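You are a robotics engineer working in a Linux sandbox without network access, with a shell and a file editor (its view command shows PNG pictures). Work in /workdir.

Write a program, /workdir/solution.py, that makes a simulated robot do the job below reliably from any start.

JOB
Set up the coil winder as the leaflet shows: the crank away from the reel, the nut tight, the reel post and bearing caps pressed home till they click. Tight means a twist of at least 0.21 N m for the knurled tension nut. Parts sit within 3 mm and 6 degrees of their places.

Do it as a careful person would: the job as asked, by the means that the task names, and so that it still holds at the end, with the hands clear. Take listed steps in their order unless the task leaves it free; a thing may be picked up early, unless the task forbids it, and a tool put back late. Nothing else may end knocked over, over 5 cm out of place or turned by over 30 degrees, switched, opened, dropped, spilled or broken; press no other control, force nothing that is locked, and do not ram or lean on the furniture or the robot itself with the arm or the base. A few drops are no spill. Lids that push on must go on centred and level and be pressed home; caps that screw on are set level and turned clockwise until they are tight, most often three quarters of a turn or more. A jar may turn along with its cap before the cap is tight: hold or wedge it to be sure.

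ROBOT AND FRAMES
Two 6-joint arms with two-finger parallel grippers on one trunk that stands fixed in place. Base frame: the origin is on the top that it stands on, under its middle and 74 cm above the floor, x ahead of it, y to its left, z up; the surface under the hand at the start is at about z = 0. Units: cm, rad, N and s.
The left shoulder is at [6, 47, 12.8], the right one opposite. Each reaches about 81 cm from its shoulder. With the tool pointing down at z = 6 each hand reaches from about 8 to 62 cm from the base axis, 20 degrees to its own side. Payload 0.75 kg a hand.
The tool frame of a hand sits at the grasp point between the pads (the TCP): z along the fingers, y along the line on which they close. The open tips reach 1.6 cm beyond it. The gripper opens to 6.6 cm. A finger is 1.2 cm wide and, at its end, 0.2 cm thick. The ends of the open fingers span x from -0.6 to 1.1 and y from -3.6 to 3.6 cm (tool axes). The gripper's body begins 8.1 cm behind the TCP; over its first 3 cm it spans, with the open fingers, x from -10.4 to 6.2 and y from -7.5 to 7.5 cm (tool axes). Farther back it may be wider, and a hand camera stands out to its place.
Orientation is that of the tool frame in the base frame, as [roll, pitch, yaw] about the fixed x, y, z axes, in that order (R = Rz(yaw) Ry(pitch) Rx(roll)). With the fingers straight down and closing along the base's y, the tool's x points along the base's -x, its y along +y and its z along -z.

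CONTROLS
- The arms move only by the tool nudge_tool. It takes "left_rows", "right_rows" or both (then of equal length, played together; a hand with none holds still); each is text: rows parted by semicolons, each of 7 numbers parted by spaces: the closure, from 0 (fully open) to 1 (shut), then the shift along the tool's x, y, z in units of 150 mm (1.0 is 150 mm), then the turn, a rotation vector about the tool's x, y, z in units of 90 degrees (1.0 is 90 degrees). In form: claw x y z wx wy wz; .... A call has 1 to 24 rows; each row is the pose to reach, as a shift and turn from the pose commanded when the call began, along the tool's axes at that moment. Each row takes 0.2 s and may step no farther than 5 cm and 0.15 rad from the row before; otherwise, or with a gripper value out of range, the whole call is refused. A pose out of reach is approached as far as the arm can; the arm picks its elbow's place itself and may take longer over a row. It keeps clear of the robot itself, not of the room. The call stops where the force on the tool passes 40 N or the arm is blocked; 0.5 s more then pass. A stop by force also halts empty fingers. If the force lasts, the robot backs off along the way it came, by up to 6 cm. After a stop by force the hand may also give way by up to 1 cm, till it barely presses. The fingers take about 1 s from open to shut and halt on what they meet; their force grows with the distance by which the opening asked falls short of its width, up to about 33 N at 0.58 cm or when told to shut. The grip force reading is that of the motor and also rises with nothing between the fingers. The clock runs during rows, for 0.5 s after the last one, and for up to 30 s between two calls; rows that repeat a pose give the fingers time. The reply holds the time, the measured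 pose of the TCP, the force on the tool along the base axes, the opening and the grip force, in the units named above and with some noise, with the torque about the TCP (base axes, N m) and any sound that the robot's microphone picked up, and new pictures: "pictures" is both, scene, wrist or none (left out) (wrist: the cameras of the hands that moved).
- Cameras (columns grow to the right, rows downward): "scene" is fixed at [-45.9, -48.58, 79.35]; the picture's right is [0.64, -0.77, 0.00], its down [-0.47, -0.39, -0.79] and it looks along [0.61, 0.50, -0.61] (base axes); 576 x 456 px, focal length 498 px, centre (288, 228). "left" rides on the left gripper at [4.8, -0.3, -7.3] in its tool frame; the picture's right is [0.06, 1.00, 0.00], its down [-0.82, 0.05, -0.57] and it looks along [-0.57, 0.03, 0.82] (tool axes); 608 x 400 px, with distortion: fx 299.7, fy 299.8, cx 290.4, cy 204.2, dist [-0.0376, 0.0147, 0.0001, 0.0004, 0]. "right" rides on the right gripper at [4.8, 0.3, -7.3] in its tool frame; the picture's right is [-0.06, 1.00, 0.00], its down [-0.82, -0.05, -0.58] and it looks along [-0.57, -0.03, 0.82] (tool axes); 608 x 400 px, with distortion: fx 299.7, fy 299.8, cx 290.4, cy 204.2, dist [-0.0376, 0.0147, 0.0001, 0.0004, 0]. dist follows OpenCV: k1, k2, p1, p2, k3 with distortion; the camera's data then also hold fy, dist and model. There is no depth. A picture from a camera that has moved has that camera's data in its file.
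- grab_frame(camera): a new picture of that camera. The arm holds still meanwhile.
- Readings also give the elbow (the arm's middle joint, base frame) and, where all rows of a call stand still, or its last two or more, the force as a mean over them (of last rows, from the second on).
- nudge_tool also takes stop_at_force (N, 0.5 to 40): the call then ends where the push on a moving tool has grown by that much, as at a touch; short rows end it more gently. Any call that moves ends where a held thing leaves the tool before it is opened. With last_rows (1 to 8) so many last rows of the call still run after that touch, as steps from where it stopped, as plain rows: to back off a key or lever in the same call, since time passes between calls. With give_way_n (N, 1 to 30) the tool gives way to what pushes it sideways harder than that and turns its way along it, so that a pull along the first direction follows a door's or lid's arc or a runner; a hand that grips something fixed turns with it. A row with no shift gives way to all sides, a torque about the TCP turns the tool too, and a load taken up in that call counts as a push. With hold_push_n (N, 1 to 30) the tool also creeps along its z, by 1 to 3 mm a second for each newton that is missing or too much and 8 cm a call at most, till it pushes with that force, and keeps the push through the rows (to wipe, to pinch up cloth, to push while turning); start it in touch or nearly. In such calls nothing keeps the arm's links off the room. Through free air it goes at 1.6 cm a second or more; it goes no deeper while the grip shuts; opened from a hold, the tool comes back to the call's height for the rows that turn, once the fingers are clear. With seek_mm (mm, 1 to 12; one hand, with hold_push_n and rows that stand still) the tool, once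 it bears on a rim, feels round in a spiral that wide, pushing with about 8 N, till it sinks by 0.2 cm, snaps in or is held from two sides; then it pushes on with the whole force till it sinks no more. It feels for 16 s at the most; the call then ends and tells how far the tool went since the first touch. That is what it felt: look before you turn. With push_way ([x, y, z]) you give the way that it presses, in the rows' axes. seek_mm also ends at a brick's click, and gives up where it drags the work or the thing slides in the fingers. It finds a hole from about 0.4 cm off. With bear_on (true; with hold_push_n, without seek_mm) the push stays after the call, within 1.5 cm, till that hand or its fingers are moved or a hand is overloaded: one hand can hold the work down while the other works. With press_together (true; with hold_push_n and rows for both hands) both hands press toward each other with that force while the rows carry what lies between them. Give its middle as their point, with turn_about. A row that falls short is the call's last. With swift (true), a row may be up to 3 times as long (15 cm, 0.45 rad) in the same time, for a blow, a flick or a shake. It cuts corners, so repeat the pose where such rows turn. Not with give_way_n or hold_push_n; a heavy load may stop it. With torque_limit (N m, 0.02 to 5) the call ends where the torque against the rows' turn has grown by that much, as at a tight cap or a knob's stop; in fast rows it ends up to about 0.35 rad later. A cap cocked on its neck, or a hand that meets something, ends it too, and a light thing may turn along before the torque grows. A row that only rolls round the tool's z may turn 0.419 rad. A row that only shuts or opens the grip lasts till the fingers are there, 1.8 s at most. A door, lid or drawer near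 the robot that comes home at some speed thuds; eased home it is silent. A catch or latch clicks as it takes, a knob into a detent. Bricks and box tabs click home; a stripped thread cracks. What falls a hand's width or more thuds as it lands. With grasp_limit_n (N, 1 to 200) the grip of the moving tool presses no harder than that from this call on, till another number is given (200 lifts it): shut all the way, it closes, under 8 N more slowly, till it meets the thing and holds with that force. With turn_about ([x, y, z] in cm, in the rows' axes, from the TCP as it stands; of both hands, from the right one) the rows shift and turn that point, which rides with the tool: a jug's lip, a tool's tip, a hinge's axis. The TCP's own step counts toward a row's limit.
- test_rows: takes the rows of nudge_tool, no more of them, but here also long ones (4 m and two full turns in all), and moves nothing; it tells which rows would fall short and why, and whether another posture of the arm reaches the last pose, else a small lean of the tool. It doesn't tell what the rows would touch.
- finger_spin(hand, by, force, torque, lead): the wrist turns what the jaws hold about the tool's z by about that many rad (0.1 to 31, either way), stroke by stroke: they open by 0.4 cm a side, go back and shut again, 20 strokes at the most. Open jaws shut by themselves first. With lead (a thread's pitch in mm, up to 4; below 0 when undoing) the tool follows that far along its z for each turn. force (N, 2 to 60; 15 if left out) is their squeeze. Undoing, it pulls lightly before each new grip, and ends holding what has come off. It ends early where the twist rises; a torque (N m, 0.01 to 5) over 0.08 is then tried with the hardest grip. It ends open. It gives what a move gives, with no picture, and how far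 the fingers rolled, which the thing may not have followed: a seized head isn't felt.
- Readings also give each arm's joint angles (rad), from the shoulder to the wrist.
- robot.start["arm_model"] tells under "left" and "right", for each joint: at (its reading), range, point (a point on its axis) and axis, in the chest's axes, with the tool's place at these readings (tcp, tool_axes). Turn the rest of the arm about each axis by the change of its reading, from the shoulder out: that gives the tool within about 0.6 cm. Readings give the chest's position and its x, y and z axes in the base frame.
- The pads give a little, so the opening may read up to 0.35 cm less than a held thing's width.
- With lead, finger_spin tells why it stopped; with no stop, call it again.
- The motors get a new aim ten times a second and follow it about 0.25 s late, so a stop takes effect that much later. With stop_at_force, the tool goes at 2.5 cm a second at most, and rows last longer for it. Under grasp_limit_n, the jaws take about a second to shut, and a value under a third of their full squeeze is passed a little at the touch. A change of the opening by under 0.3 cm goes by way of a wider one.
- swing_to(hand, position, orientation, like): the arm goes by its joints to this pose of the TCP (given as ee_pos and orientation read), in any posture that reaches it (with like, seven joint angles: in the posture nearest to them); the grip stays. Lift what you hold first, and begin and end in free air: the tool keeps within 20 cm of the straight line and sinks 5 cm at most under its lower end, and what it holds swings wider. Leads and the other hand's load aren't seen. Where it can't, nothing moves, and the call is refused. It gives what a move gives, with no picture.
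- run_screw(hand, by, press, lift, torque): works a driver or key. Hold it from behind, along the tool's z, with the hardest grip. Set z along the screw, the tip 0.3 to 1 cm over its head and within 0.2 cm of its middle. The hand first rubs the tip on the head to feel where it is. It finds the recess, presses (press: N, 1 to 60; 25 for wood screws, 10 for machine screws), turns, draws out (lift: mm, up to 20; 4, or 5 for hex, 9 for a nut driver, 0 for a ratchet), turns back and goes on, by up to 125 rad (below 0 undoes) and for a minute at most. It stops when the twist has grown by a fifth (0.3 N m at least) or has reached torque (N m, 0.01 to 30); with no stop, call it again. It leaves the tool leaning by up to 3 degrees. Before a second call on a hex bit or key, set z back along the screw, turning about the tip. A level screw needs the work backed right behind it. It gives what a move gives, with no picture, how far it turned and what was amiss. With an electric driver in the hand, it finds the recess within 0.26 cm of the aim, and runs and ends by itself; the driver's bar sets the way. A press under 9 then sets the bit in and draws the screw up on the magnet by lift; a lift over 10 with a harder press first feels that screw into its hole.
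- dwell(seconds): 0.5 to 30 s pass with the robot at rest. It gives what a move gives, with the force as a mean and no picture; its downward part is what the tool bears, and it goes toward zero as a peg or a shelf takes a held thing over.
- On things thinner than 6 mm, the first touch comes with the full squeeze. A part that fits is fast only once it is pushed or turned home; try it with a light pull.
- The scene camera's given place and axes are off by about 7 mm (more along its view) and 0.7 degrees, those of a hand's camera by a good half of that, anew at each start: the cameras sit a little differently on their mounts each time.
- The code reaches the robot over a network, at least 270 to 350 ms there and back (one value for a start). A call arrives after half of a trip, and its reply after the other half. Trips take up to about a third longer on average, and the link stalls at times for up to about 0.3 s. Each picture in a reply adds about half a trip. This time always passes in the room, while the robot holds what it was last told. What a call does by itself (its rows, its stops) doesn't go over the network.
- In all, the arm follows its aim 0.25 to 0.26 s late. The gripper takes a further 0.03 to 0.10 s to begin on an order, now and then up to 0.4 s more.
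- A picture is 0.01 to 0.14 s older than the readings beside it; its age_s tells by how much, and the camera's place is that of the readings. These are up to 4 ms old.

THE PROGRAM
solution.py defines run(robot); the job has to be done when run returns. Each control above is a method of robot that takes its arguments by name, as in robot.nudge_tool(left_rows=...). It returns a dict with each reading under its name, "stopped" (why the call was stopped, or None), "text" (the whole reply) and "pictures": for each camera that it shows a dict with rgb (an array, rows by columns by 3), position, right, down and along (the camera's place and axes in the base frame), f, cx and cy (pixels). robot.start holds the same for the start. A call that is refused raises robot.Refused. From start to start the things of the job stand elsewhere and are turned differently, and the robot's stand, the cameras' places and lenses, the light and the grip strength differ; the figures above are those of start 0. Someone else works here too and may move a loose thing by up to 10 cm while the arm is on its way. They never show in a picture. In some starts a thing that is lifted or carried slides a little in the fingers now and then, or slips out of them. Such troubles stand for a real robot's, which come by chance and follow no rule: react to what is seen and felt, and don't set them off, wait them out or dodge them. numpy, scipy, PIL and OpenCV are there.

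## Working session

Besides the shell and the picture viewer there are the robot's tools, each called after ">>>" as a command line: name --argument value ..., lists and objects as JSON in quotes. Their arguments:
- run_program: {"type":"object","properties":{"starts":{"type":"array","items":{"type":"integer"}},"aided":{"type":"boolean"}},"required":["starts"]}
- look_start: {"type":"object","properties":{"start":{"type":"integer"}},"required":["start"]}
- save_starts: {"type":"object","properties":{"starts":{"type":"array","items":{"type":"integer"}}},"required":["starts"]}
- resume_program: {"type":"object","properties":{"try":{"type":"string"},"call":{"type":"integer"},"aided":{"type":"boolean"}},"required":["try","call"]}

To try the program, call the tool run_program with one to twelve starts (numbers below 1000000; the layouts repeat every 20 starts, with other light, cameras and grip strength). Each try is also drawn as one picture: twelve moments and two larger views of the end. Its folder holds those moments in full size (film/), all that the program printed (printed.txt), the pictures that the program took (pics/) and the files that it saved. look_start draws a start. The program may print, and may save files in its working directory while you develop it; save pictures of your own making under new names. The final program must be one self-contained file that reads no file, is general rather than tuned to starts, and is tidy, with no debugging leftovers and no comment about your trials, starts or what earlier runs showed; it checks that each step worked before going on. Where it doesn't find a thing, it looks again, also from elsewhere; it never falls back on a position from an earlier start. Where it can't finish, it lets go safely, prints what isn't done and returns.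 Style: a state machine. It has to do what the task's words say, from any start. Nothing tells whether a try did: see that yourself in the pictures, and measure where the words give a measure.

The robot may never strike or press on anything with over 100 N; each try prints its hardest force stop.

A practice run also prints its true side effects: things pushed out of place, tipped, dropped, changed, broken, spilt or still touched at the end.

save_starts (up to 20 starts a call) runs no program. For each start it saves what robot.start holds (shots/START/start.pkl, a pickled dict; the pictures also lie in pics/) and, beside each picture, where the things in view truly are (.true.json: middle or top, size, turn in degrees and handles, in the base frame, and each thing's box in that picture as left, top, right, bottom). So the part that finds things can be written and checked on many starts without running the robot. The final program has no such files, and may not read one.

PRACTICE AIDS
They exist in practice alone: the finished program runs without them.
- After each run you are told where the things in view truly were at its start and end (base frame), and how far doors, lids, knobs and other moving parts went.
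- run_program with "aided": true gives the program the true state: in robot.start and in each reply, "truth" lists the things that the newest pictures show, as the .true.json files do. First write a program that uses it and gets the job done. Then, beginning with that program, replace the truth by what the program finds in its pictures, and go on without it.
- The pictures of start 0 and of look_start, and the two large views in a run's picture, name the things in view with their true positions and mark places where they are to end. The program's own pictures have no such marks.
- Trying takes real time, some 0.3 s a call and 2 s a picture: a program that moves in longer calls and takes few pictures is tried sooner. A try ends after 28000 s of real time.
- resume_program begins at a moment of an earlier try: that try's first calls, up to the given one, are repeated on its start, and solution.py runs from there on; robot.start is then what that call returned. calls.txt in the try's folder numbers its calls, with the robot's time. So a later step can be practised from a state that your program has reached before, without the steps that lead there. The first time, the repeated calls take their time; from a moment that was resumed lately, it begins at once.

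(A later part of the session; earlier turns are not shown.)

>>> run_program --starts '[4,6,9,13,14,15,17,2,10,0,19,3]' --aided true

```text
start 4: the program ran to its end; ended at 1136 s after 644 calls; force stops 0; side effects: none; picture: runs/024_start4/film.png
truly, at the start (base frame, cm): winder upright middle [26.7, 14.1, 3.9], turned -97.0 degrees; winder upright middle [10.1, 14.0, 3.9], turned -35.0 degrees; crank mandrel middle [33.1, -29.1, 3.0], turned -90.0 degrees; cork brake disc middle [18.9, 23.4, 0.4], turned 158.0 degrees; copper wire reel middle [7.8, 33.4, 2.0], turned -98.0 degrees; blue collar middle [7.7, 21.1, 0.6], turned -33.0 degrees; guide pin middle [17.1, 17.1, 2.3], turned -168.0 degrees; guide roller middle [12.5, -20.5, 1.0], turned -141.0 degrees; guide pin middle [16.5, 5.0, 2.3], turned 163.0 degrees; guide roller middle [36.2, -49.7, 1.0], turned -140.0 degrees; bearing cap middle [26.2, -22.3, 0.9], turned -36.0 degrees; bearing cap middle [39.5, 3.1, 0.9], turned -140.0 degrees; reel post middle [41.6, 38.4, 4.7], turned -22.0 degrees; knurled tension nut middle [17.7, 30.3, 0.7], turned 167.0 degrees; adjustable spanner middle [54.5, -44.0, 0.8], turned -98.0 degrees; copper elbow middle [52.5, -60.0, 1.3], turned -50.0 degrees
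truly, at the end (base frame, cm): winder upright middle [23.6, -12.4, 4.7], turned -90.0 degrees; winder upright middle [23.6, -1.0, 4.7], turned -90.0 degrees; crank mandrel middle [23.6, -8.2, 7.7], turned -90.0 degrees; cork brake disc middle [28.8, 8.6, 3.2], turned 168.0 degrees; copper wire reel middle [28.8, 8.6, 5.6], turned -116.0 degrees; blue collar middle [28.8, 8.6, 8.2], turned -28.0 degrees; guide pin middle [31.4, 1.6, 3.1], turned -62.0 degrees; guide roller middle [31.4, -5.4, 3.4], turned -156.0 degrees; guide roller middle [31.5, 1.6, 3.4], turned 156.0 degrees; bearing cap middle [23.6, -1.0, 8.7], turned 90.0 degrees; bearing cap middle [23.6, -12.4, 8.7], turned -91.0 degrees; knurled tension nut middle [28.8, 8.6, 9.5], turned 136.0 degrees; g clamp middle [52.5, 40.0, 1.3], turned 82.0 degrees; adjustable spanner middle [54.5, -44.0, 0.8], turned -98.0 degrees; yellow bead pack middle [54.5, 56.5, 1.8], turned 5.0 degrees; copper elbow middle [52.5, -60.0, 1.3], turned -50.0 degrees
The coil winder is set up.

start 6: the program ran to its end; ended at 1169 s after 645 calls; force stops 0; side effects: none; picture: runs/024_start6/film.png
truly, at the start (base frame, cm): winder upright middle [10.9, 14.0, 3.9], turned 102.0 degrees; winder upright middle [34.8, 35.3, 3.9], turned -143.0 degrees; crank mandrel middle [33.1, -29.1, 3.0], turned -90.0 degrees; cork brake disc middle [26.0, 45.0, 0.4], turned -179.0 degrees; copper wire reel middle [22.3, 25.8, 2.0], turned -82.0 degrees; blue collar middle [39.8, 42.1, 0.6], turned -117.0 degrees; guide pin middle [27.7, 37.3, 2.3], turned -106.0 degrees; guide roller middle [24.9, -24.4, 1.0], turned 90.0 degrees; guide pin middle [36.4, -17.6, 2.3], turned 137.0 degrees; guide roller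 middle [7.9, -5.0, 1.0], turned -130.0 degrees; bearing cap middle [24.4, -29.2, 0.9], turned -109.0 degrees; bearing cap middle [38.4, -11.0, 0.9], turned 147.0 degrees; reel post middle [22.3, 15.3, 4.7], turned -106.0 degrees; knurled tension nut middle [5.0, 22.3, 0.7], turned -138.0 degrees; adjustable spanner middle [54.5, -44.0, 0.8], turned -98.0 degrees; copper elbow middle [52.5, -60.0, 1.3], turned -50.0 degrees
truly, at the end (base frame, cm): winder upright middle [23.6, -1.0, 4.7], turned 90.0 degrees; winder upright middle [23.6, -12.4, 4.7], turned -90.0 degrees; crank mandrel middle [23.6, -8.3, 7.7], turned -90.0 degrees; cork brake disc middle [28.8, 8.6, 3.2], turned 111.0 degrees; copper wire reel middle [28.8, 8.6, 5.6], turned -93.0 degrees; blue collar middle [28.8, 8.6, 8.2], turned -59.0 degrees; guide pin middle [31.4, 1.6, 3.1], turned -156.0 degrees; guide roller middle [31.4, 1.7, 3.4], turned -164.0 degrees; guide pin middle [31.4, -5.4, 3.1], turned -149.0 degrees; guide roller middle [31.5, -5.4, 3.4], turned -176.0 degrees; bearing cap middle [23.6, -1.0, 8.7], turned -90.0 degrees; bearing cap middle [23.6, -12.4, 8.7], turned -90.0 degrees; knurled tension nut middle [28.8, 8.6, 9.5], turned -121.0 degrees; g clamp middle [52.5, 40.0, 1.3], turned 82.0 degrees; adjustable spanner middle [54.5, -44.0, 0.8], turned -98.0 degrees; copper elbow middle [52.5, -60.0, 1.3], turned -50.0 degrees
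The coil winder is set up.

start 9: the program ran to its end; ended at 2898 s after 546 calls; force stops 0; side effects: none; picture: runs/024_start9/film.png
truly, at the start (base frame, cm): winder upright middle [30.9, 53.7, 3.9], turned -52.0 degrees; winder upright middle [19.0, 51.7, 3.9], turned -73.0 degrees; crank mandrel middle [33.1, -19.1, 3.0], turned -90.0 degrees; cork brake disc middle [6.5, 12.2, 0.4], turned -8.0 degrees; copper wire reel middle [8.2, 21.1, 2.0], turned -95.0 degrees; blue collar middle [20.2, 40.3, 0.6], turned -119.0 degrees; guide pin middle [38.0, 7.3, 2.3], turned 48.0 degrees; guide roller middle [12.6, -26.1, 1.0], turned 112.0 degrees; guide roller middle [26.3, -23.9, 1.0], turned 59.0 degrees; bearing cap middle [13.0, -1.0, 0.9], turned -172.0 degrees; bearing cap middle [42.1, -26.9, 0.9], turned -146.0 degrees; reel post middle [17.8, 31.6, 4.7], turned 44.0 degrees; knurled tension nut middle [40.3, 18.4, 0.7], turned -49.0 degrees; copper elbow middle [52.5, -50.0, 1.3], turned -50.0 degrees; adjustable spanner middle [54.5, -34.0, 0.8], turned -98.0 degrees; oil can middle [65.5, -42.0, 9.3], turned 70.0 degrees
truly, at the end (base frame, cm): winder upright middle [30.9, 53.7, 3.9], turned -52.0 degrees; winder upright middle [19.0, 51.7, 3.9], turned -73.0 degrees; crank mandrel middle [33.1, -19.1, 3.0], turned -90.0 degrees; cork brake disc middle [6.5, 12.2, 0.4], turned -8.0 degrees; copper wire reel middle [8.2, 21.1, 2.0], turned -95.0 degrees; blue collar middle [20.2, 40.3, 0.6], turned -119.0 degrees; guide pin middle [31.4, 11.6, 3.1], turned 171.0 degrees; guide roller middle [12.6, -26.1, 1.0], turned 112.0 degrees; guide pin middle [7.8, 36.4, 2.3], turned -43.0 degrees; guide roller middle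 [26.3, -23.9, 1.0], turned 59.0 degrees; bearing cap middle [13.0, -1.0, 0.9], turned -172.0 degrees; bearing cap middle [42.1, -26.9, 0.9], turned -146.0 degrees; reel post middle [17.8, 31.6, 4.7], turned 44.0 degrees; knurled tension nut middle [40.3, 18.4, 0.7], turned -49.0 degrees; g clamp middle [52.5, 50.0, 1.3], turned 82.0 degrees; adjustable spanner middle [54.5, -34.0, 0.8], turned -98.0 degrees
No way was found to take the guide pin; looking again.
No way was found to take the guide pin; looking again.
No way was found to take the guide pin; looking again.
No way was found to take the guide pin; looking again.
No way was found to take the guide pin; looking again.
No way was found to take the guide pin; looking again.
No way was found to take the guide pin; looking again.
No way was found to take the guide pin; looking again.

start 13: the program ran to its end; ended at 1355 s after 772 calls; force stops 0; side effects: none; picture: runs/024_start13/film.png
truly, at the start (base frame, cm): winder upright middle [40.4, 8.7, 3.9], turned -96.0 degrees; winder upright middle [40.9, 14.7, 2.0], turned 10.0 degrees; crank mandrel middle [33.1, -24.1, 3.0], turned -90.0 degrees; cork brake disc middle [17.6, 30.1, 0.4], turned 74.0 degrees; copper wire reel middle [23.8, 39.7, 2.0], turned 102.0 degrees; blue collar middle [40.3, 44.6, 0.6], turned 86.0 degrees; guide pin middle [43.6, 30.3, 0.6], turned -86.0 degrees; guide roller middle [34.5, -38.8, 1.0], turned 165.0 degrees; guide pin middle [22.1, 18.6, 2.3], turned 50.0 degrees; guide roller middle [15.6, -12.9, 1.0], turned 158.0 degrees; bearing cap middle [21.9, -17.9, 0.9], turned 84.0 degrees; bearing cap middle [16.3, -28.8, 0.9], turned 158.0 degrees; reel post middle [16.3, 21.7, 4.7],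 turned 4.0 degrees; knurled tension nut middle [30.3, 49.0, 0.7], turned -92.0 degrees; copper elbow middle [52.5, -55.0, 1.3], turned -50.0 degrees; adjustable spanner middle [54.5, -39.0, 0.8], turned -98.0 degrees
truly, at the end (base frame, cm): winder upright middle [23.6, 4.0, 4.7], turned 90.0 degrees; winder upright middle [23.6, -7.4, 4.7], turned 90.0 degrees; crank mandrel middle [23.6, -3.3, 7.7], turned -90.0 degrees; cork brake disc middle [28.8, 13.6, 3.2], turned 95.0 degrees; copper wire reel middle [28.8, 13.6, 5.6], turned 73.0 degrees; blue collar middle [28.8, 13.6, 8.2], turned 46.0 degrees; guide roller middle [31.4, 6.5, 3.4], turned 100.0 degrees; guide pin middle [31.4, 6.6, 3.1], turned 47.0 degrees; guide roller middle [31.4, -0.3, 3.4], turned -177.0 degrees; bearing cap middle [23.6, -7.4, 8.7], turned 90.0 degrees; bearing cap middle [23.6, 4.0, 8.7], turned -90.0 degrees; reel post middle [28.8, 13.6, 5.6], turned -1.0 degrees; knurled tension nut middle [28.8, 13.6, 9.5], turned -159.0 degrees; g clamp middle [52.5, 45.0, 1.3], turned 82.0 degrees; adjustable spanner middle [54.5, -39.0, 0.8], turned -98.0 degrees; copper elbow middle [52.5, -55.0, 1.3], turned -50.0 degrees
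Setback in state insert: the winder upright did not go into its seat
The coil winder is set up.

start 14: the program ran to its end; ended at 1232 s after 710 calls; force stops 0; side effects: none; picture: runs/024_start14/film.png
truly, at the start (base frame, cm): winder upright middle [17.4, 22.2, 3.9], turned -4.0 degrees; winder upright middle [13.3, 14.6, 3.9], turned 11.0 degrees; crank mandrel middle [33.1, -29.1, 3.0], turned -90.0 degrees; cork brake disc middle [42.0, 0.9, 0.4], turned -145.0 degrees; copper wire reel middle [39.1, 38.7, 2.0], turned -105.0 degrees; blue collar middle [17.5, 28.3, 0.6], turned -159.0 degrees; guide pin middle [7.6, 9.3, 2.3], turned 113.0 degrees; guide roller middle [15.0, -35.7, 1.0], turned -162.0 degrees; guide pin middle [10.4, 20.3, 2.3], turned -9.0 degrees; guide roller middle [24.2, -33.6, 1.0], turned 172.0 degrees; bearing cap middle [10.0, -10.4, 0.9], turned -71.0 degrees; reel post middle [23.0, 28.3, 4.7], turned 79.0 degrees; knurled tension nut middle [19.2, 45.5, 0.7], turned 40.0 degrees; leaflet middle [57.1, -4.6, 13.3], turned -90.0 degrees; g clamp middle [52.5, 40.0, 1.3], turned 82.0 degrees; grey felt pack middle [62.0, 27.0, 1.8], turned -93.0 degrees
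truly, at the end (base frame, cm): winder upright middle [23.6, -12.4, 4.7], turned 90.0 degrees; winder upright middle [23.6, -1.0, 4.7], turned 90.0 degrees; crank mandrel middle [23.6, -8.3, 7.7], turned -90.0 degrees; cork brake disc middle [28.8, 8.6, 3.2], turned -170.0 degrees; copper wire reel middle [28.8, 8.6, 5.6], turned -151.0 degrees; blue collar middle [28.8, 8.6, 8.2], turned -132.0 degrees; guide pin middle [31.4, -5.4, 3.1], turned -177.0 degrees; guide roller middle [31.4, -5.3, 3.4], turned -112.0 degrees; guide pin middle [31.4, 1.6, 3.1], turned 3.0 degrees; guide roller middle [31.4, 1.6, 3.4], turned 2.0 degrees; bearing cap middle [23.6, -1.0, 8.7], turned 90.0 degrees; bearing cap middle [23.6, -12.4, 8.7], turned 90.0 degrees; knurled tension nut middle [28.8, 8.6, 9.5], turned -22.0 degrees; g clamp middle [52.5, 40.0, 1.3], turned 82.0 degrees; adjustable spanner middle [54.5, -44.0, 0.8], turned -98.0 degrees; copper elbow middle [52.5, -60.0, 1.3], turned -50.0 degrees
Setback in state pick: the fingers did not get round the guide pin
The coil winder is set up.

start 15: the program ran to its end; ended at 2906 s after 711 calls; force stops 0; side effects: none; picture: runs/024_start15/film.png
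truly, at the start (base frame, cm): winder upright middle [11.3, 3.3, 3.9], turned 157.0 degrees; winder upright middle [1.9, 34.1, 3.9], turned -75.0 degrees; crank mandrel middle [33.1, -29.1, 3.0], turned -90.0 degrees; cork brake disc middle [28.6, 35.8, 0.4], turned -83.0 degrees; copper wire reel middle [20.0, 24.2, 2.0], turned -81.0 degrees; guide pin middle [37.9, 12.4, 2.3], turned 9.0 degrees; guide roller middle [39.8, -16.1, 1.0], turned 173.0 degrees; guide pin middle [37.9, 36.7, 2.3], turned 68.0 degrees; guide roller middle [22.5, -22.4, 1.0], turned -84.0 degrees; bearing cap middle [4.8, -22.4, 0.9], turned -133.0 degrees; bearing cap middle [15.5, -3.5, 0.9], turned -132.0 degrees; reel post middle [36.3, -9.9, 4.7], turned -46.0 degrees; knurled tension nut middle [22.3, 36.5, 0.7], turned 167.0 degrees; leaflet middle [54.7, -0.6, 13.3], turned -88.0 degrees; grey felt pack middle [62.0, 27.0, 1.8], turned -93.0 degrees; g clamp middle [52.5, 40.0, 1.3], turned 82.0 degrees
truly, at the end (base frame, cm): winder upright middle [23.6, -1.0, 4.7], turned 90.0 degrees; winder upright middle [1.9, 34.1, 3.9], turned -75.0 degrees; crank mandrel middle [33.1, -29.1, 3.0], turned -90.0 degrees; copper wire reel middle [28.8, 8.6, 5.6], turned -84.0 degrees; blue collar middle [28.8, 8.6, 8.2], turned 156.0 degrees; guide roller middle [31.5, -5.4, 3.4], turned 139.0 degrees; guide roller middle [31.4, 1.6, 3.4], turned 56.0 degrees; bearing cap middle [4.8, -22.4, 0.9], turned -133.0 degrees; bearing cap middle [15.5, -3.5, 0.9], turned -132.0 degrees; knurled tension nut middle [28.8, 8.6, 9.5], turned 112.0 degrees; g clamp middle [52.5, 40.0, 1.3], turned 82.0 degrees; adjustable spanner middle [54.5, -44.0, 0.8], turned -98.0 degrees; yellow bead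 pack middle [54.5, 56.5, 1.8], turned 5.0 degrees; copper elbow middle [52.5, -60.0, 1.3], turned -50.0 degrees; red hook pack middle [62.2, 39.0, 1.8], turned -88.0 degrees; oil can middle [65.5, -52.0, 9.3], turned 70.0 degrees
No way was found to take the winder upright; looking again.
No way was found to take the winder upright; looking again.
No way was found to take the winder upright; looking again.
No way was found to take the winder upright; looking again.

start 17: the program ran to its end; ended at 1467 s after 818 calls; force stops 0; side effects: none; picture: runs/024_start17/film.png
truly, at the start (base frame, cm): winder upright middle [38.4, -0.9, 3.9], turned -89.0 degrees; winder upright middle [13.4, 17.7, 3.9], turned 157.0 degrees; crank mandrel middle [33.1, -29.1, 3.0], turned -90.0 degrees; cork brake disc middle [8.7, -2.9, 0.4], turned -15.0 degrees; copper wire reel middle [23.5, 31.2, 2.0], turned 84.0 degrees; blue collar middle [33.2, 40.7, 0.6], turned -141.0 degrees; guide pin middle [14.5, 27.7, 2.3], turned -115.0 degrees; guide roller middle [36.5, -14.3, 1.0], turned 155.0 degrees; guide roller middle [10.6, -22.6, 1.0], turned 19.0 degrees; bearing cap middle [24.1, -35.8, 0.9], turned 127.0 degrees; bearing cap middle [33.0, -46.3, 0.9], turned -9.0 degrees; reel post middle [41.6, -3.5, 1.1], turned 67.0 degrees; knurled tension nut middle [39.5, 9.8, 0.7], turned 66.0 degrees; leaflet middle [56.8, -5.2, 13.3], turned -84.0 degrees; grey felt pack middle [62.0, 27.0, 1.8], turned -93.0 degrees; adjustable spanner middle [54.5, -44.0, 0.8], turned -98.0 degrees
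truly, at the end (base frame, cm): winder upright middle [23.6, -1.0, 4.7], turned 90.0 degrees; winder upright middle [23.6, -12.4, 4.7], turned 90.0 degrees; crank mandrel middle [23.6, -8.3, 7.7], turned -90.0 degrees; cork brake disc middle [28.8, 8.6, 3.2], turned 163.0 degrees; copper wire reel middle [28.8, 8.6, 5.6], turned 63.0 degrees; blue collar middle [28.8, 8.6, 8.2], turned 171.0 degrees; guide pin middle [31.4, 1.6, 3.1], turned -110.0 degrees; guide roller middle [31.4, -5.4, 3.4], turned -144.0 degrees; guide pin middle [31.4, -5.4, 3.1], turned -171.0 degrees; guide roller middle [31.4, 1.6, 3.4], turned -125.0 degrees; bearing cap middle [23.6, -12.4, 8.7], turned 90.0 degrees; bearing cap middle [23.6, -1.0, 8.7], turned 90.0 degrees; knurled tension nut middle [28.8, 8.6, 9.5], turned 20.0 degrees; g clamp middle [52.5, 40.0, 1.3], turned 82.0 degrees; adjustable spanner middle [54.5, -44.0, 0.8], turned -98.0 degrees; yellow bead pack middle [54.5, 56.5, 1.8], turned 5.0 degrees
Setback in state insert: the reel post did not go into its seat
The coil winder is set up.

start 2: the program ran to its end; ended at 2607 s after 1097 calls; force stops 0; side effects: none; picture: runs/024_start2/film.png
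truly, at the start (base frame, cm): winder upright middle [43.9, 38.4, 0.8], turned -34.0 degrees; winder upright middle [27.8, 55.7, 3.9], turned 15.0 degrees; crank mandrel middle [33.1, -19.1, 3.0], turned -90.0 degrees; cork brake disc middle [17.8, 24.4, 0.4], turned 106.0 degrees; copper wire reel middle [6.6, 8.5, 2.0], turned -19.0 degrees; blue collar middle [26.8, 46.3, 0.6], turned 107.0 degrees; guide pin middle [12.5, 22.9, 2.3], turned 20.0 degrees; guide roller middle [21.5, -30.2, 1.0], turned -53.0 degrees; guide pin middle [11.5, 34.6, 0.6], turned 11.0 degrees; guide roller middle [11.8, -9.0, 1.0], turned -133.0 degrees; bearing cap middle [40.4, -28.6, 0.9], turned -32.0 degrees; bearing cap middle [37.2, 6.6, 0.9], turned -79.0 degrees; reel post middle [24.7, 35.8, 4.7], turned 17.0 degrees; knurled tension nut middle [36.1, 23.5, 0.7], turned 27.0 degrees; copper elbow middle [52.5, -50.0, 1.3], turned -50.0 degrees; adjustable spanner middle [54.5, -34.0, 0.8], turned -98.0 degrees
truly, at the end (base frame, cm): winder upright middle [43.9, 38.4, 0.8], turned -34.0 degrees; winder upright middle [27.8, 55.7, 3.9], turned 15.0 degrees; crank mandrel middle [33.1, -19.1, 3.0], turned -90.0 degrees; cork brake disc middle [28.8, 18.6, 3.2], turned 107.0 degrees; copper wire reel middle [28.8, 18.6, 5.6], turned -85.0 degrees; blue collar middle [28.8, 18.6, 8.2], turned -21.0 degrees; guide pin middle [31.4, 11.6, 3.1], turned -18.0 degrees; guide roller middle [31.4, 4.6, 3.4], turned 132.0 degrees; guide pin middle [31.4, 4.6, 3.1], turned 19.0 degrees; guide roller middle [31.4, 11.5, 3.4], turned 169.0 degrees; bearing cap middle [40.4, -28.6, 0.9], turned -32.0 degrees; bearing cap middle [37.2, 6.6, 0.9], turned -79.0 degrees; reel post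 middle [28.8, 18.6, 5.6], turned 0.0 degrees; knurled tension nut middle [36.1, 23.5, 0.7], turned 27.0 degrees; g clamp middle [52.5, 50.0, 1.3], turned 82.0 degrees; adjustable spanner middle [54.5, -34.0, 0.8], turned -98.0 degrees
Setback in state insert: the reel post did not go into its seat

start 10: the program ran to its end; ended at 1233 s after 704 calls; force stops 0; side effects: none; picture: runs/024_start10/film.png
truly, at the start (base frame, cm): winder upright middle [22.0, 20.8, 2.0], turned -179.0 degrees; winder upright middle [13.4, 17.4, 3.9], turned 48.0 degrees; crank mandrel middle [33.1, -29.1, 3.0], turned -90.0 degrees; cork brake disc middle [12.6, -1.7, 0.4], turned -103.0 degrees; copper wire reel middle [25.2, 34.4, 2.0], turned 84.0 degrees; blue collar middle [9.1, 33.1, 0.6], turned 97.0 degrees; guide pin middle [3.8, 29.7, 2.3], turned -32.0 degrees; guide roller middle [24.3, -51.9, 1.0], turned -47.0 degrees; guide pin middle [6.9, -2.4, 2.3], turned -151.0 degrees; guide roller middle [36.9, -15.4, 1.0], turned 43.0 degrees; bearing cap middle [12.4, -13.3, 0.9], turned 59.0 degrees; bearing cap middle [41.5, -36.2, 0.9], turned 123.0 degrees; reel post middle [22.4, 43.7, 4.7], turned -25.0 degrees; knurled tension nut middle [38.4, 44.6, 0.7], turned 176.0 degrees; adjustable spanner middle [54.5, -44.0, 0.8], turned -98.0 degrees; copper elbow middle [52.5, -60.0, 1.3], turned -50.0 degrees
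truly, at the end (base frame, cm): winder upright middle [23.6, -12.4, 4.7], turned 90.0 degrees; winder upright middle [23.6, -1.0, 4.7], turned 90.0 degrees; crank mandrel middle [23.6, -8.3, 7.7], turned -90.0 degrees; copper wire reel middle [28.8, 8.6, 5.6], turned 51.0 degrees; blue collar middle [28.8, 8.6, 8.2], turned 135.0 degrees; guide roller middle [31.4, 1.6, 3.4], turned 127.0 degrees; guide roller middle [31.4, -5.4, 3.4], turned -70.0 degrees; bearing cap middle [23.6, -12.4, 8.7], turned -90.0 degrees; bearing cap middle [23.6, -1.0, 8.7], turned -90.0 degrees; knurled tension nut middle [28.8, 8.6, 9.5], turned -82.0 degrees; g clamp middle [52.5, 40.0, 1.3], turned 82.0 degrees; adjustable spanner middle [54.5, -44.0, 0.8], turned -98.0 degrees; yellow bead pack middle [54.5, 56.5, 1.8], turned 5.0 degrees; copper elbow middle [52.5, -60.0, 1.3], turned -50.0 degrees; red hook pack middle [62.2, 39.0, 1.8], turned -88.0 degrees; oil can middle [65.5, -52.0, 9.3], turned 70.0 degrees
The coil winder is set up.

start 0: the program ran to its end; ended at 1262 s after 708 calls; force stops 0; side effects: none; picture: runs/024_start0/film.png
truly, at the start (base frame, cm): winder upright middle [19.3, 17.5, 3.9], turned 133.0 degrees; winder upright middle [36.3, 4.3, 3.9], turned -170.0 degrees; crank mandrel middle [28.1, -34.1, 3.0], turned -90.0 degrees; cork brake disc middle [3.3, 19.4, 0.4], turned 97.0 degrees; copper wire reel middle [19.9, 30.7, 2.0], turned -72.0 degrees; blue collar middle [2.5, 33.7, 0.6], turned -6.0 degrees; guide pin middle [30.0, 6.4, 2.3], turned 25.0 degrees; guide roller middle [33.0, -1.5, 1.0], turned 31.0 degrees; guide pin middle [37.8, -9.1, 2.3], turned 30.0 degrees; guide roller middle [37.0, -32.0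, 1.0], turned -85.0 degrees; bearing cap middle [20.6, -28.3, 0.9], turned 30.0 degrees; bearing cap middle [10.3, -5.4, 0.9], turned -73.0 degrees; reel post middle [28.9, 37.3, 4.7], turned 7.0 degrees; knurled tension nut middle [27.8, 31.0, 0.7], turned 154.0 degrees; leaflet middle [52.5, -7.4, 13.3], turned -96.0 degrees; g clamp middle [47.5, 35.0, 1.3], turned 82.0 degrees
truly, at the end (base frame, cm): winder upright middle [18.6, -6.0, 4.7], turned 90.0 degrees; winder upright middle [18.6, -17.4, 4.7], turned -90.0 degrees; crank mandrel middle [18.7, -13.2, 7.7], turned -90.0 degrees; copper wire reel middle [23.8, 3.6, 5.6], turned -63.0 degrees; blue collar middle [23.8, 3.6, 8.2], turned 114.0 degrees; guide pin middle [26.4, -10.4, 3.1], turned -56.0 degrees; guide roller middle [26.4, -10.3, 3.4], turned 62.0 degrees; guide pin middle [26.4, -3.4, 3.1], turned -11.0 degrees; guide roller middle [26.4, -3.4, 3.4], turned 165.0 degrees; bearing cap middle [18.6, -6.0, 8.7], turned 90.0 degrees; bearing cap middle [18.6, -17.4, 8.7], turned 90.0 degrees; knurled tension nut middle [23.8, 3.6, 9.5], turned 109.0 degrees; g clamp middle [47.5, 35.0, 1.3], turned 82.0 degrees; yellow bead pack middle [49.5, 51.5, 1.8], turned 5.0 degrees; adjustable spanner middle [49.5, -49.0, 0.8], turned -98.0 degrees; red hook pack middle [57.2, 34.0, 1.8], turned -88.0 degrees
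The coil winder is set up.

start 19: the program ran to its end; ended at 1144 s after 654 calls; force stops 0; side effects: none; picture: runs/024_start19/film.png
truly, at the start (base frame, cm): winder upright middle [5.4, 16.0, 3.9], turned -67.0 degrees; winder upright middle [34.3, -5.0, 3.9], turned -104.0 degrees; crank mandrel middle [28.1, -29.1, 3.0], turned -90.0 degrees; cork brake disc middle [7.7, -7.3, 0.4], turned 21.0 degrees; copper wire reel middle [24.1, 39.1, 2.0], turned -14.0 degrees; blue collar middle [13.5, 34.8, 0.6], turned 54.0 degrees; guide pin middle [11.0, 16.7, 2.3], turned 110.0 degrees; guide roller middle [10.0, -13.9, 1.0], turned 51.0 degrees; guide pin middle [46.2, 25.7, 2.3], turned -143.0 degrees; guide roller middle [2.4, -20.2, 1.0], turned 22.0 degrees; bearing cap middle [8.5, 5.1, 0.9], turned 56.0 degrees; bearing cap middle [33.2, -11.9, 0.9], turned -57.0 degrees; reel post middle [33.7, 8.8, 4.7], turned 160.0 degrees; knurled tension nut middle [2.1, 25.7, 0.7], turned 106.0 degrees; leaflet middle [48.6, -0.3, 13.3], turned -89.0 degrees; grey felt pack middle [57.0, 27.0, 1.8], turned -93.0 degrees
truly, at the end (base frame, cm): winder upright middle [18.6, -1.0, 4.7], turned -90.0 degrees; winder upright middle [18.6, -12.4, 4.7], turned 90.0 degrees; crank mandrel middle [18.6, -8.4, 7.7], turned -90.0 degrees; copper wire reel middle [23.8, 8.6, 5.6], turned -62.0 degrees; blue collar middle [23.8, 8.6, 8.2], turned 64.0 degrees; guide pin middle [26.4, 1.6, 3.1], turned 32.0 degrees; guide roller middle [26.4, -5.4, 3.4], turned 136.0 degrees; guide pin middle [26.4, -5.4, 3.1], turned -115.0 degrees; guide roller middle [26.4, 1.6, 3.4], turned -97.0 degrees; bearing cap middle [18.6, -1.0, 8.7],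 turned 90.0 degrees; bearing cap middle [18.6, -12.4, 8.7], turned 90.0 degrees; knurled tension nut middle [23.8, 8.6, 9.5], turned 126.0 degrees; g clamp middle [47.5, 40.0, 1.3], turned 82.0 degrees; adjustable spanner middle [49.5, -44.0, 0.8], turned -98.0 degrees; copper elbow middle [47.5, -60.0, 1.3], turned -50.0 degrees; oil can middle [60.5, -52.0, 9.3], turned 70.0 degrees
The coil winder is set up.

start 3: the program ran to its end; ended at 1199 s after 692 calls; force stops 0; side effects: none; picture: runs/024_start3/film.png
truly, at the start (base frame, cm): winder upright middle [13.4, 3.8, 3.9], turned 144.0 degrees; winder upright middle [40.0, 7.5, 3.9], turned 118.0 degrees; crank mandrel middle [33.1, -29.1, 3.0], turned -90.0 degrees; cork brake disc middle [29.7, 42.3, 0.4], turned -63.0 degrees; copper wire reel middle [10.6, 17.2, 2.0], turned -166.0 degrees; blue collar middle [6.9, 29.5, 0.6], turned 109.0 degrees; guide pin middle [37.0, 3.4, 2.3], turned -38.0 degrees; guide roller middle [10.8, -5.4, 1.0], turned -13.0 degrees; guide pin middle [25.3, 15.9, 2.3], turned 148.0 degrees; guide roller middle [22.7, -31.5, 1.0], turned 64.0 degrees; bearing cap middle [10.2, -30.8, 0.9], turned 54.0 degrees; bearing cap middle [38.4, -5.5, 0.9], turned 72.0 degrees; reel post middle [18.4, 18.7, 4.7], turned 83.0 degrees; knurled tension nut middle [50.2, 25.1, 0.7], turned 55.0 degrees; leaflet middle [56.7, -6.5, 13.3], turned -93.0 degrees; g clamp middle [52.5, 40.0, 1.3], turned 82.0 degrees
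truly, at the end (base frame, cm): winder upright middle [23.6, -1.0, 4.7], turned 90.0 degrees; winder upright middle [23.6, -12.4, 4.7], turned 90.0 degrees; crank mandrel middle [23.6, -8.3, 7.7], turned -90.0 degrees; copper wire reel middle [28.8, 8.6, 5.6], turned -143.0 degrees; blue collar middle [28.8, 8.6, 8.2], turned 176.0 degrees; guide pin middle [31.4, -5.4, 3.1], turned -15.0 degrees; guide roller middle [31.4, 1.5, 3.4], turned -16.0 degrees; guide pin middle [31.4, 1.6, 3.1], turned 163.0 degrees; guide roller middle [31.4, -5.3, 3.4], turned 83.0 degrees; bearing cap middle [23.6, -1.0, 8.7], turned 90.0 degrees; bearing cap middle [23.6, -12.4, 8.7], turned -90.0 degrees; knurled tension nut middle [28.8, 8.6, 9.5], turned 161.0 degrees; g clamp middle [52.5, 40.0, 1.3], turned 82.0 degrees; adjustable spanner middle [54.5, -44.0, 0.8], turned -98.0 degrees; yellow bead pack middle [54.5, 56.5, 1.8], turned 5.0 degrees; copper elbow middle [52.5, -60.0, 1.3], turned -50.0 degrees
Setback in state run_nut: the left arm stopped: stopped in row 1 (left hand): the held thing left the tool; the commanded pose is now the measured one
The coil winder is set up.
```

```bash
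cd /workdir; cat n; grep -c asked runs/024_start{2,9,15}/notes.txt; grep "== plan\|SETBACK\|lose\|search" runs/024_start2/notes.txt | cut -c1-170
```

```text
#!/bin/sh
# n RUN FROM TO [grep -v pattern]
awk -v a=$2 -v b=$3 '$1>=a && $1<=b' /workdir/runs/$1/notes.txt | grep -v " > ${4:+\|$4}" | sed 's/  */ /g; s/\[ /[/g; s/ \]/]/g' | cut -c1-${W:-170}
runs/024_start2/notes.txt:27
runs/024_start9/notes.txt:236
runs/024_start15/notes.txt:114
53 156s > search cpu 17
81 234s > search cpu 21
113 322s == plan guide pin left -0.73 1.20 2.80 lean 0.00 0.00 True [31.48 11.53  0.8 ]
125 340s closed 1.09 24.80 [-0.16  0.47 -0.16  0.01  0.19 -0.04]
151 374s == plan guide pin left 1.97 1.20 2.80 lean 35.00 55.00 True [31.42  4.53  0.8 ]
163 393s closed 1.07 24.90 [-0.74  0.09 -0.01  0.06  0.05 -0.03]
184 425s == plan guide roller left 2.11 3.20 4.80 lean 0.00 0.00 True [31.48 11.53  2.4 ]
195 448s closed 3.02 24.60 [-0.22 -1.7   0.72 -0.36 -0.02  0.05]
224 489s == plan guide roller right 3.03 3.20 4.80 lean 10.00 10.00 True [31.42  4.53  2.4 ]
227 494s lose guide roller [ 21.19 -30.2    0.99]
227 494s > search cpu 37
236 515s > search cpu 37
244 537s == plan guide roller right 3.06 3.20 4.80 lean 10.00 10.00 True [31.42  4.53  2.4 ]
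255 559s closed 3.08 24.20 [-0.34  0.04 -0.78  0.11 -0.06  0.03]
292 628s == plan reel post left -1.20 1.20 2.80 lean 0.01 0.00 True [28.94 18.56  0.9 ]
304 646s closed 1.11 24.80 [-0.08 -0.3  -1.44 -0.01  0.1  -0.06]
348 708s SETBACK insert the reel post did not go into its seat
371 770s == plan reel post left -1.13 1.20 2.80 lean 0.02 0.00 True [28.94 18.56  0.9 ]
381 792s closed 1.11 25.20 [-0.55  1.11 -2.52  0.06  0.01 -0.27]
404 823s == plan cork brake disc left 0.32 4.40 6.00 lean 0.01 0.00 True [28.94 18.56  2.8 ]
416 841s closed 4.26 25.20 [-0.24 -0.14 -0.59  0.07 -0.08 -0.07]
446 881s == plan copper wire reel left -0.22 5.60 6.60 lean 10.00 10.00 True [28.94 18.56  3.6 ]
456 898s closed 5.56 25.00 [-0.12 -0.46 -1.38 -0.02  0.04 -0.06]
488 944s == plan blue collar left 1.95 3.20 4.80 lean 0.00 0.00 True [28.94 18.56  7.6 ]
500 961s closed 3.03 25.00 [-0.24 -0.1  -1.29 -0.22  0.15 -0.17]
526 996s > search cpu 60
555 1077s > search cpu 64
580 1144s > search cpu 67
609 1232s > search cpu 72
639 1317s > search cpu 76
664 1384s > search cpu 79
689 1455s > search cpu 82
715 1527s > search cpu 86
740 1599s > search cpu 90
766 1672s > search cpu 94
792 1744s > search cpu 97
817 1816s > search cpu 101
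843 1889s > search cpu 105
868 1960s > search cpu 108
893 2032s > search cpu 112
919 2105s > search cpu 116
944 2177s > search cpu 119
969 2248s > search cpu 123
995 2321s > search cpu 127
1020 2392s > search cpu 130
1046 2464s > search cpu 133
1072 2536s > search cpu 136
```

```bash
cd /workdir && grep "asked" runs/024_start15/notes.txt | grep -v True | head -40 | cut -c1-170; echo; grep "asked" runs/024_start9/notes.txt | grep -v True | head -30 | cut -c1-170; echo;  grep "asked" runs/024_start{0,2,3,4,6,10,13,14,17,19}/notes.txt | grep -v True | cut -c6-190 | head -30
```

```text
529 977s asked left False [ 2.64 33.76  6.81] 13.65 [-0.09  0.33 -0.94] [ 0.96  0.27 -0.  ] 5.60 5.59
530 977s asked left False [ 2.45 34.45  7.07] 13.04 [-0.09  0.33 -0.94] [-0.96 -0.27  0.  ] 5.60 5.59
531 977s asked left False [ 2.69 33.58  6.6 ] 13.82 [-0.16  0.55 -0.82] [ 0.96  0.27 -0.  ] 5.60 5.59
533 984s asked left False [ 1.6  34.19  5.8 ] 13.54 [ 0.55  0.16 -0.82] [ 0.27 -0.96 -0.  ] 3.20 3.22
534 984s asked left False [ 2.2  34.36  6.23] 13.19 [ 0.55  0.16 -0.82] [-0.27  0.96  0.  ] 3.20 3.22
535 984s asked left False [ 1.45 34.15  5.46] 13.62 [ 0.79  0.22 -0.57] [ 0.27 -0.96 -0.  ] 3.20 3.22
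537 992s asked left False [ 1.78 34.24  6.01] 13.43 [ 0.33  0.09 -0.94] [ 0.27 -0.96 -0.  ] 2.30 2.28
539 996s asked left False [ 2.73 33.44  6.26] 13.95 [-0.22  0.79 -0.57] [ 0.96  0.27 -0.  ] 5.60 5.58
540 996s asked left False [ 2.45 34.45  7.07] 13.04 [-0.09  0.33 -0.94] [-0.96 -0.27  0.  ] 5.60 5.58
541 996s asked left False [ 2.64 33.76  6.81] 13.65 [-0.09  0.33 -0.94] [ 0.96  0.27 -0.  ] 5.60 5.58
543 1014s asked left False [ 2.2  34.36  6.23] 13.19 [ 0.55  0.16 -0.82] [-0.27  0.96  0.  ] 3.20 3.21
544 1014s asked left False [ 1.45 34.15  5.46] 13.62 [ 0.79  0.22 -0.57] [ 0.27 -0.96 -0.  ] 3.20 3.21
546 1028s asked left False [ 1.78 34.24  6.01] 13.43 [ 0.33  0.09 -0.94] [ 0.27 -0.96 -0.  ] 2.30 2.32
548 1036s asked left False [ 2.73 33.44  6.26] 13.95 [-0.22  0.79 -0.57] [ 0.96  0.27 -0.  ] 5.60 5.60
549 1036s asked left False [ 2.69 33.58  6.6 ] 13.82 [-0.16  0.55 -0.82] [ 0.96  0.27 -0.  ] 5.60 5.60
550 1036s asked left False [ 2.45 34.45  7.07] 13.04 [-0.09  0.33 -0.94] [-0.96 -0.27  0.  ] 5.60 5.60
552 1060s asked left False [ 2.2  34.36  6.23] 13.19 [ 0.55  0.16 -0.82] [-0.27  0.96  0.  ] 3.20 3.18
553 1060s asked left False [ 1.6  34.19  5.8 ] 13.54 [ 0.55  0.16 -0.82] [ 0.27 -0.96 -0.  ] 3.20 3.18
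555 1078s asked left False [ 2.64 33.76  6.81] 13.65 [-0.09  0.33 -0.94] [ 0.96  0.27 -0.  ] 5.60 5.61
557 1089s asked left False [ 1.45 34.15  5.46] 13.62 [ 0.79  0.22 -0.57] [ 0.27 -0.96 -0.  ] 3.20 3.19
559 1100s asked left False [ 2.73 33.44  6.26] 13.95 [-0.22  0.79 -0.57] [ 0.96  0.27 -0.  ] 5.60 5.62
560 1100s asked left False [ 2.45 34.45  7.07] 13.04 [-0.09  0.33 -0.94] [-0.96 -0.27  0.  ] 5.60 5.62
562 1123s asked left False [ 1.78 34.24  6.01] 13.43 [ 0.33  0.09 -0.94] [ 0.27 -0.96 -0.  ] 2.30 2.32
564 1136s asked left False [ 2.2  34.36  6.23] 13.19 [ 0.55  0.16 -0.82] [-0.27  0.96  0.  ] 3.20 3.21
566 1151s asked left False [ 2.69 33.58  6.6 ] 13.82 [-0.16  0.55 -0.82] [ 0.96  0.27 -0.  ] 5.60 5.61
575 1183s asked left False [ 2.48 34.18  6.27] 13.29 [ 0.33  0.09 -0.94] [-0.26  0.97 -0.  ] 3.20 3.20
576 1183s asked left False [ 2.48 34.18  6.27] 13.29 [ 0.33  0.09 -0.94] [-0.26  0.97 -0.  ] 3.20 3.20
577 1183s asked left False [ 1.52 33.92  5.64] 13.82 [ 0.68  0.18 -0.71] [ 0.26 -0.97  0.  ] 3.20 3.20
579 1224s asked left False [ 2.46 34.19  7.07] 13.29 [-0.09  0.33 -0.94] [-0.97 -0.26 -0.  ] 5.60 5.59
580 1224s asked left False [ 2.65 33.5   6.81] 13.91 [-0.09  0.33 -0.94] [0.97 0.26 0.  ] 5.60 5.59
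581 1224s asked left False [ 2.73 33.17  6.26] 14.20 [-0.21  0.79 -0.57] [0.97 0.26 0.  ] 5.60 5.59
583 1266s asked left False [ 1.79 33.99  6.01] 13.67 [ 0.33  0.09 -0.94] [ 0.26 -0.97  0.  ] 3.20 3.20
584 1266s asked left False [ 2.48 34.18  6.27] 13.29 [ 0.33  0.09 -0.94] [-0.26  0.97 -0.  ] 3.20 3.20
585 1266s asked left False [ 1.46 33.9   5.46] 13.85 [ 0.79  0.21 -0.57] [ 0.26 -0.97  0.  ] 3.20 3.20
587 1315s asked left False [ 2.46 34.19  7.07] 13.29 [-0.09  0.33 -0.94] [-0.97 -0.26 -0.  ] 5.60 5.60
588 1315s asked left False [ 2.69 33.32  6.6 ] 14.07 [-0.15  0.55 -0.82] [0.97 0.26 0.  ] 5.60 5.60
590 1350s asked left False [ 1.61 33.94  5.8 ] 13.77 [ 0.55  0.15 -0.82] [ 0.26 -0.97  0.  ] 3.20 3.21
592 1369s asked left False [ 2.73 33.17  6.26] 14.20 [-0.21  0.79 -0.57] [0.97 0.26 0.  ] 5.60 5.60
594 1388s asked left False [ 2.48 34.18  6.27] 13.29 [ 0.33  0.09 -0.94] [-0.26  0.97 -0.  ] 3.20 3.21
596 1407s asked left False [ 2.65 33.5   6.81] 13.91 [-0.09  0.33 -0.94] [0.97 0.26 0.  ] 5.60 5.59

90 216s asked left False [ 8.14 35.71  4.31] 11.49 [-0.13  0.31 -0.94] [0.92 0.39 0.  ] 2.80 2.80
91 216s asked left False [ 7.78 35.66  4.31] 11.48 [ 0.04  0.34 -0.94] [ 0.99 -0.12  0.  ] 2.80 2.80
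92 216s asked left False [ 7.92 35.47  4.1 ] 11.69 [-0.03  0.57 -0.82] [1.   0.05 0.  ] 2.80 2.80
94 227s asked left False [ 7.47 35.56  4.1 ] 11.53 [ 0.26  0.51 -0.82] [ 0.89 -0.45  0.  ] 1.90 1.87
95 227s asked left False [ 7.16 35.69  3.94] 11.37 [ 0.52  0.48 -0.71] [ 0.68 -0.73  0.  ] 1.90 1.87
97 244s asked left False [ 8.25 35.77  4.31] 11.45 [-0.19  0.29 -0.94] [0.84 0.54 0.  ] 2.80 2.80
98 244s asked left False [ 8.07 35.49  4.1 ] 11.69 [-0.13  0.56 -0.82] [0.97 0.22 0.  ] 2.80 2.80
100 264s asked left False [ 7.43 35.48  3.94] 11.60 [ 0.32  0.63 -0.71] [ 0.89 -0.45  0.  ] 1.90 1.89
102 274s asked left False [ 7.91 35.65  4.31] 11.50 [-0.02  0.34 -0.94] [1.   0.05 0.  ] 2.80 2.79
103 274s asked left False [ 7.61 35.51  4.1 ] 11.60 [ 0.17  0.55 -0.82] [ 0.96 -0.29  0.  ] 2.80 2.79
105 292s asked left False [ 7.16 35.69  3.94] 11.37 [ 0.52  0.48 -0.71] [ 0.68 -0.73  0.  ] 1.90 1.92
107 301s asked left False [ 8.14 35.71  4.31] 11.49 [-0.13  0.31 -0.94] [0.92 0.39 0.  ] 2.80 2.79
108 301s asked left False [ 7.78 35.66  4.31] 11.48 [ 0.04  0.34 -0.94] [ 0.99 -0.12  0.  ] 2.80 2.79
110 321s asked left False [ 7.34 35.65  4.1 ] 11.43 [ 0.35  0.46 -0.82] [ 0.8 -0.6  0. ] 1.90 1.91
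112 331s asked left False [ 8.07 35.49  4.1 ] 11.69 [-0.13  0.56 -0.82] [0.97 0.22 0.  ] 2.80 2.80
113 331s asked left False [ 8.25 35.77  4.31] 11.45 [-0.19  0.29 -0.94] [0.84 0.54 0.  ] 2.80 2.80
114 331s asked left False [ 7.76 35.47  4.1 ] 11.66 [ 0.07  0.57 -0.82] [ 0.99 -0.12  0.  ] 2.80 2.80
116 358s asked left False [ 7.43 35.48  3.94] 11.60 [ 0.32  0.63 -0.71] [ 0.89 -0.45  0.  ] 1.90 1.91
117 358s asked left False [ 7.16 35.69  3.94] 11.37 [ 0.52  0.48 -0.71] [ 0.68 -0.73  0.  ] 1.90 1.91
119 374s asked left False [ 8.03 35.67  4.31] 11.51 [-0.08  0.33 -0.94] [0.97 0.22 0.  ] 2.80 2.81
120 374s asked left False [ 7.78 35.66  4.31] 11.48 [ 0.04  0.34 -0.94] [ 0.99 -0.12  0.  ] 2.80 2.81
121 374s asked left False [ 8.25 35.77  4.31] 11.45 [-0.19  0.29 -0.94] [0.84 0.54 0.  ] 2.80 2.81
122 374s asked left False [ 8.07 35.49  4.1 ] 11.69 [-0.13  0.56 -0.82] [0.97 0.22 0.  ] 2.80 2.81
124 406s asked left False [ 7.43 35.48  3.94] 11.60 [ 0.32  0.63 -0.71] [ 0.89 -0.45  0.  ] 1.90 1.88
125 406s asked left False [ 7.16 35.69  3.94] 11.37 [ 0.52  0.48 -0.71] [ 0.68 -0.73  0.  ] 1.90 1.88
127 416s asked left False [ 9.18 33.1  12.07] 14.25 [ 0.  0. -1.] [-0.87 -0.5   0.  ] 6.60 6.55
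128 416s asked left False [ 9.98 33.55 12.07] 14.02 [ 0.  0. -1.] [-0.71 -0.71  0.  ] 6.60 6.55
130 416s asked left False [10.63 34.19 12.07] 13.61 [ 0.  0. -1.] [-0.5  -0.87  0.  ] 6.60 6.55
135 428s asked left False [12.97 30.56 21.13] 17.84 [ 0.  0. -1.] [-0.71 -0.71  0.  ] 6.60 6.55
137 428s asked left False [14.29 32.08 21.13] 17.06 [ 0.  0. -1.] [-0.5  -0.87  0.  ] 6.60 6.55

024_start0/notes.txt:281 530s asked left False [23.65 30.22 11.66] 24.33 [ 0.  0. -1.] [-0. -1.  0.] 6.60 6.60
024_start0/notes.txt:282 530s asked left False [23.37 29.25 11.66] 24.81 [ 0.  0. -1.] [-0.26 -0.97  0.  ] 6.60 6.60
024_start0/notes.txt:620 1113s asked right False [ 20.32 -28.49   1.92] 23.40 [ 0.15  0.09 -0.98] [ 0.5  -0.87  0.  ] 6.40 6.59
024_start2/notes.txt:49 150s asked left False [15.11 33.94  8.03] 15.94 [-0.08  0.02 -1.  ] [-0.26 -0.97  0.  ] 6.60 6.60
024_start2/notes.txt:51 150s asked left False [14.8  33.2   8.03] 16.38 [-0.08  0.04 -1.  ] [-0.5  -0.87  0.  ] 6.60 6.60
024_start2/notes.txt:52 150s asked left False [15.23 34.73  8.03] 15.36 [-0.09  0.   -1.  ] [-0. -1.  0.] 6.60 6.60
024_start2/notes.txt:403 823s asked left False [17.74 24.71  1.74] 25.21 [ 0. -0. -1.] [-0.66 -0.75  0.  ] 6.00 5.97
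024_start4/notes.txt:342 608s asked left False [20.65 28.96 11.46] 23.25 [ 0.  0. -1.] [-0.26 -0.97  0.  ] 6.60 6.59
024_start4/notes.txt:343 608s asked left False [20.21 28.2  11.46] 23.57 [ 0.  0. -1.] [-0.5  -0.87  0.  ] 6.60 6.59
024_start4/notes.txt:344 608s asked left False [20.89 29.81 11.46] 22.75 [ 0.  0. -1.] [-0. -1.  0.] 6.60 6.59
024_start10/notes.txt:206 402s asked left False [22.69 47.04  4.78] 16.70 [-0.   -0.52 -0.86] [ 1. -0.  0.] 6.60 6.60
024_start14/notes.txt:45 150s asked left False [20.74 46.5   6.42] 14.78 [-0.06 -0.06 -1.  ] [ 0.71 -0.71  0.  ] 6.60 6.60
024_start14/notes.txt:185 394s asked right False [ 15.18 -35.53   1.77] 14.69 [-0.13 -0.11 -0.98] [-0.64  0.77  0.  ] 4.80 4.78
```

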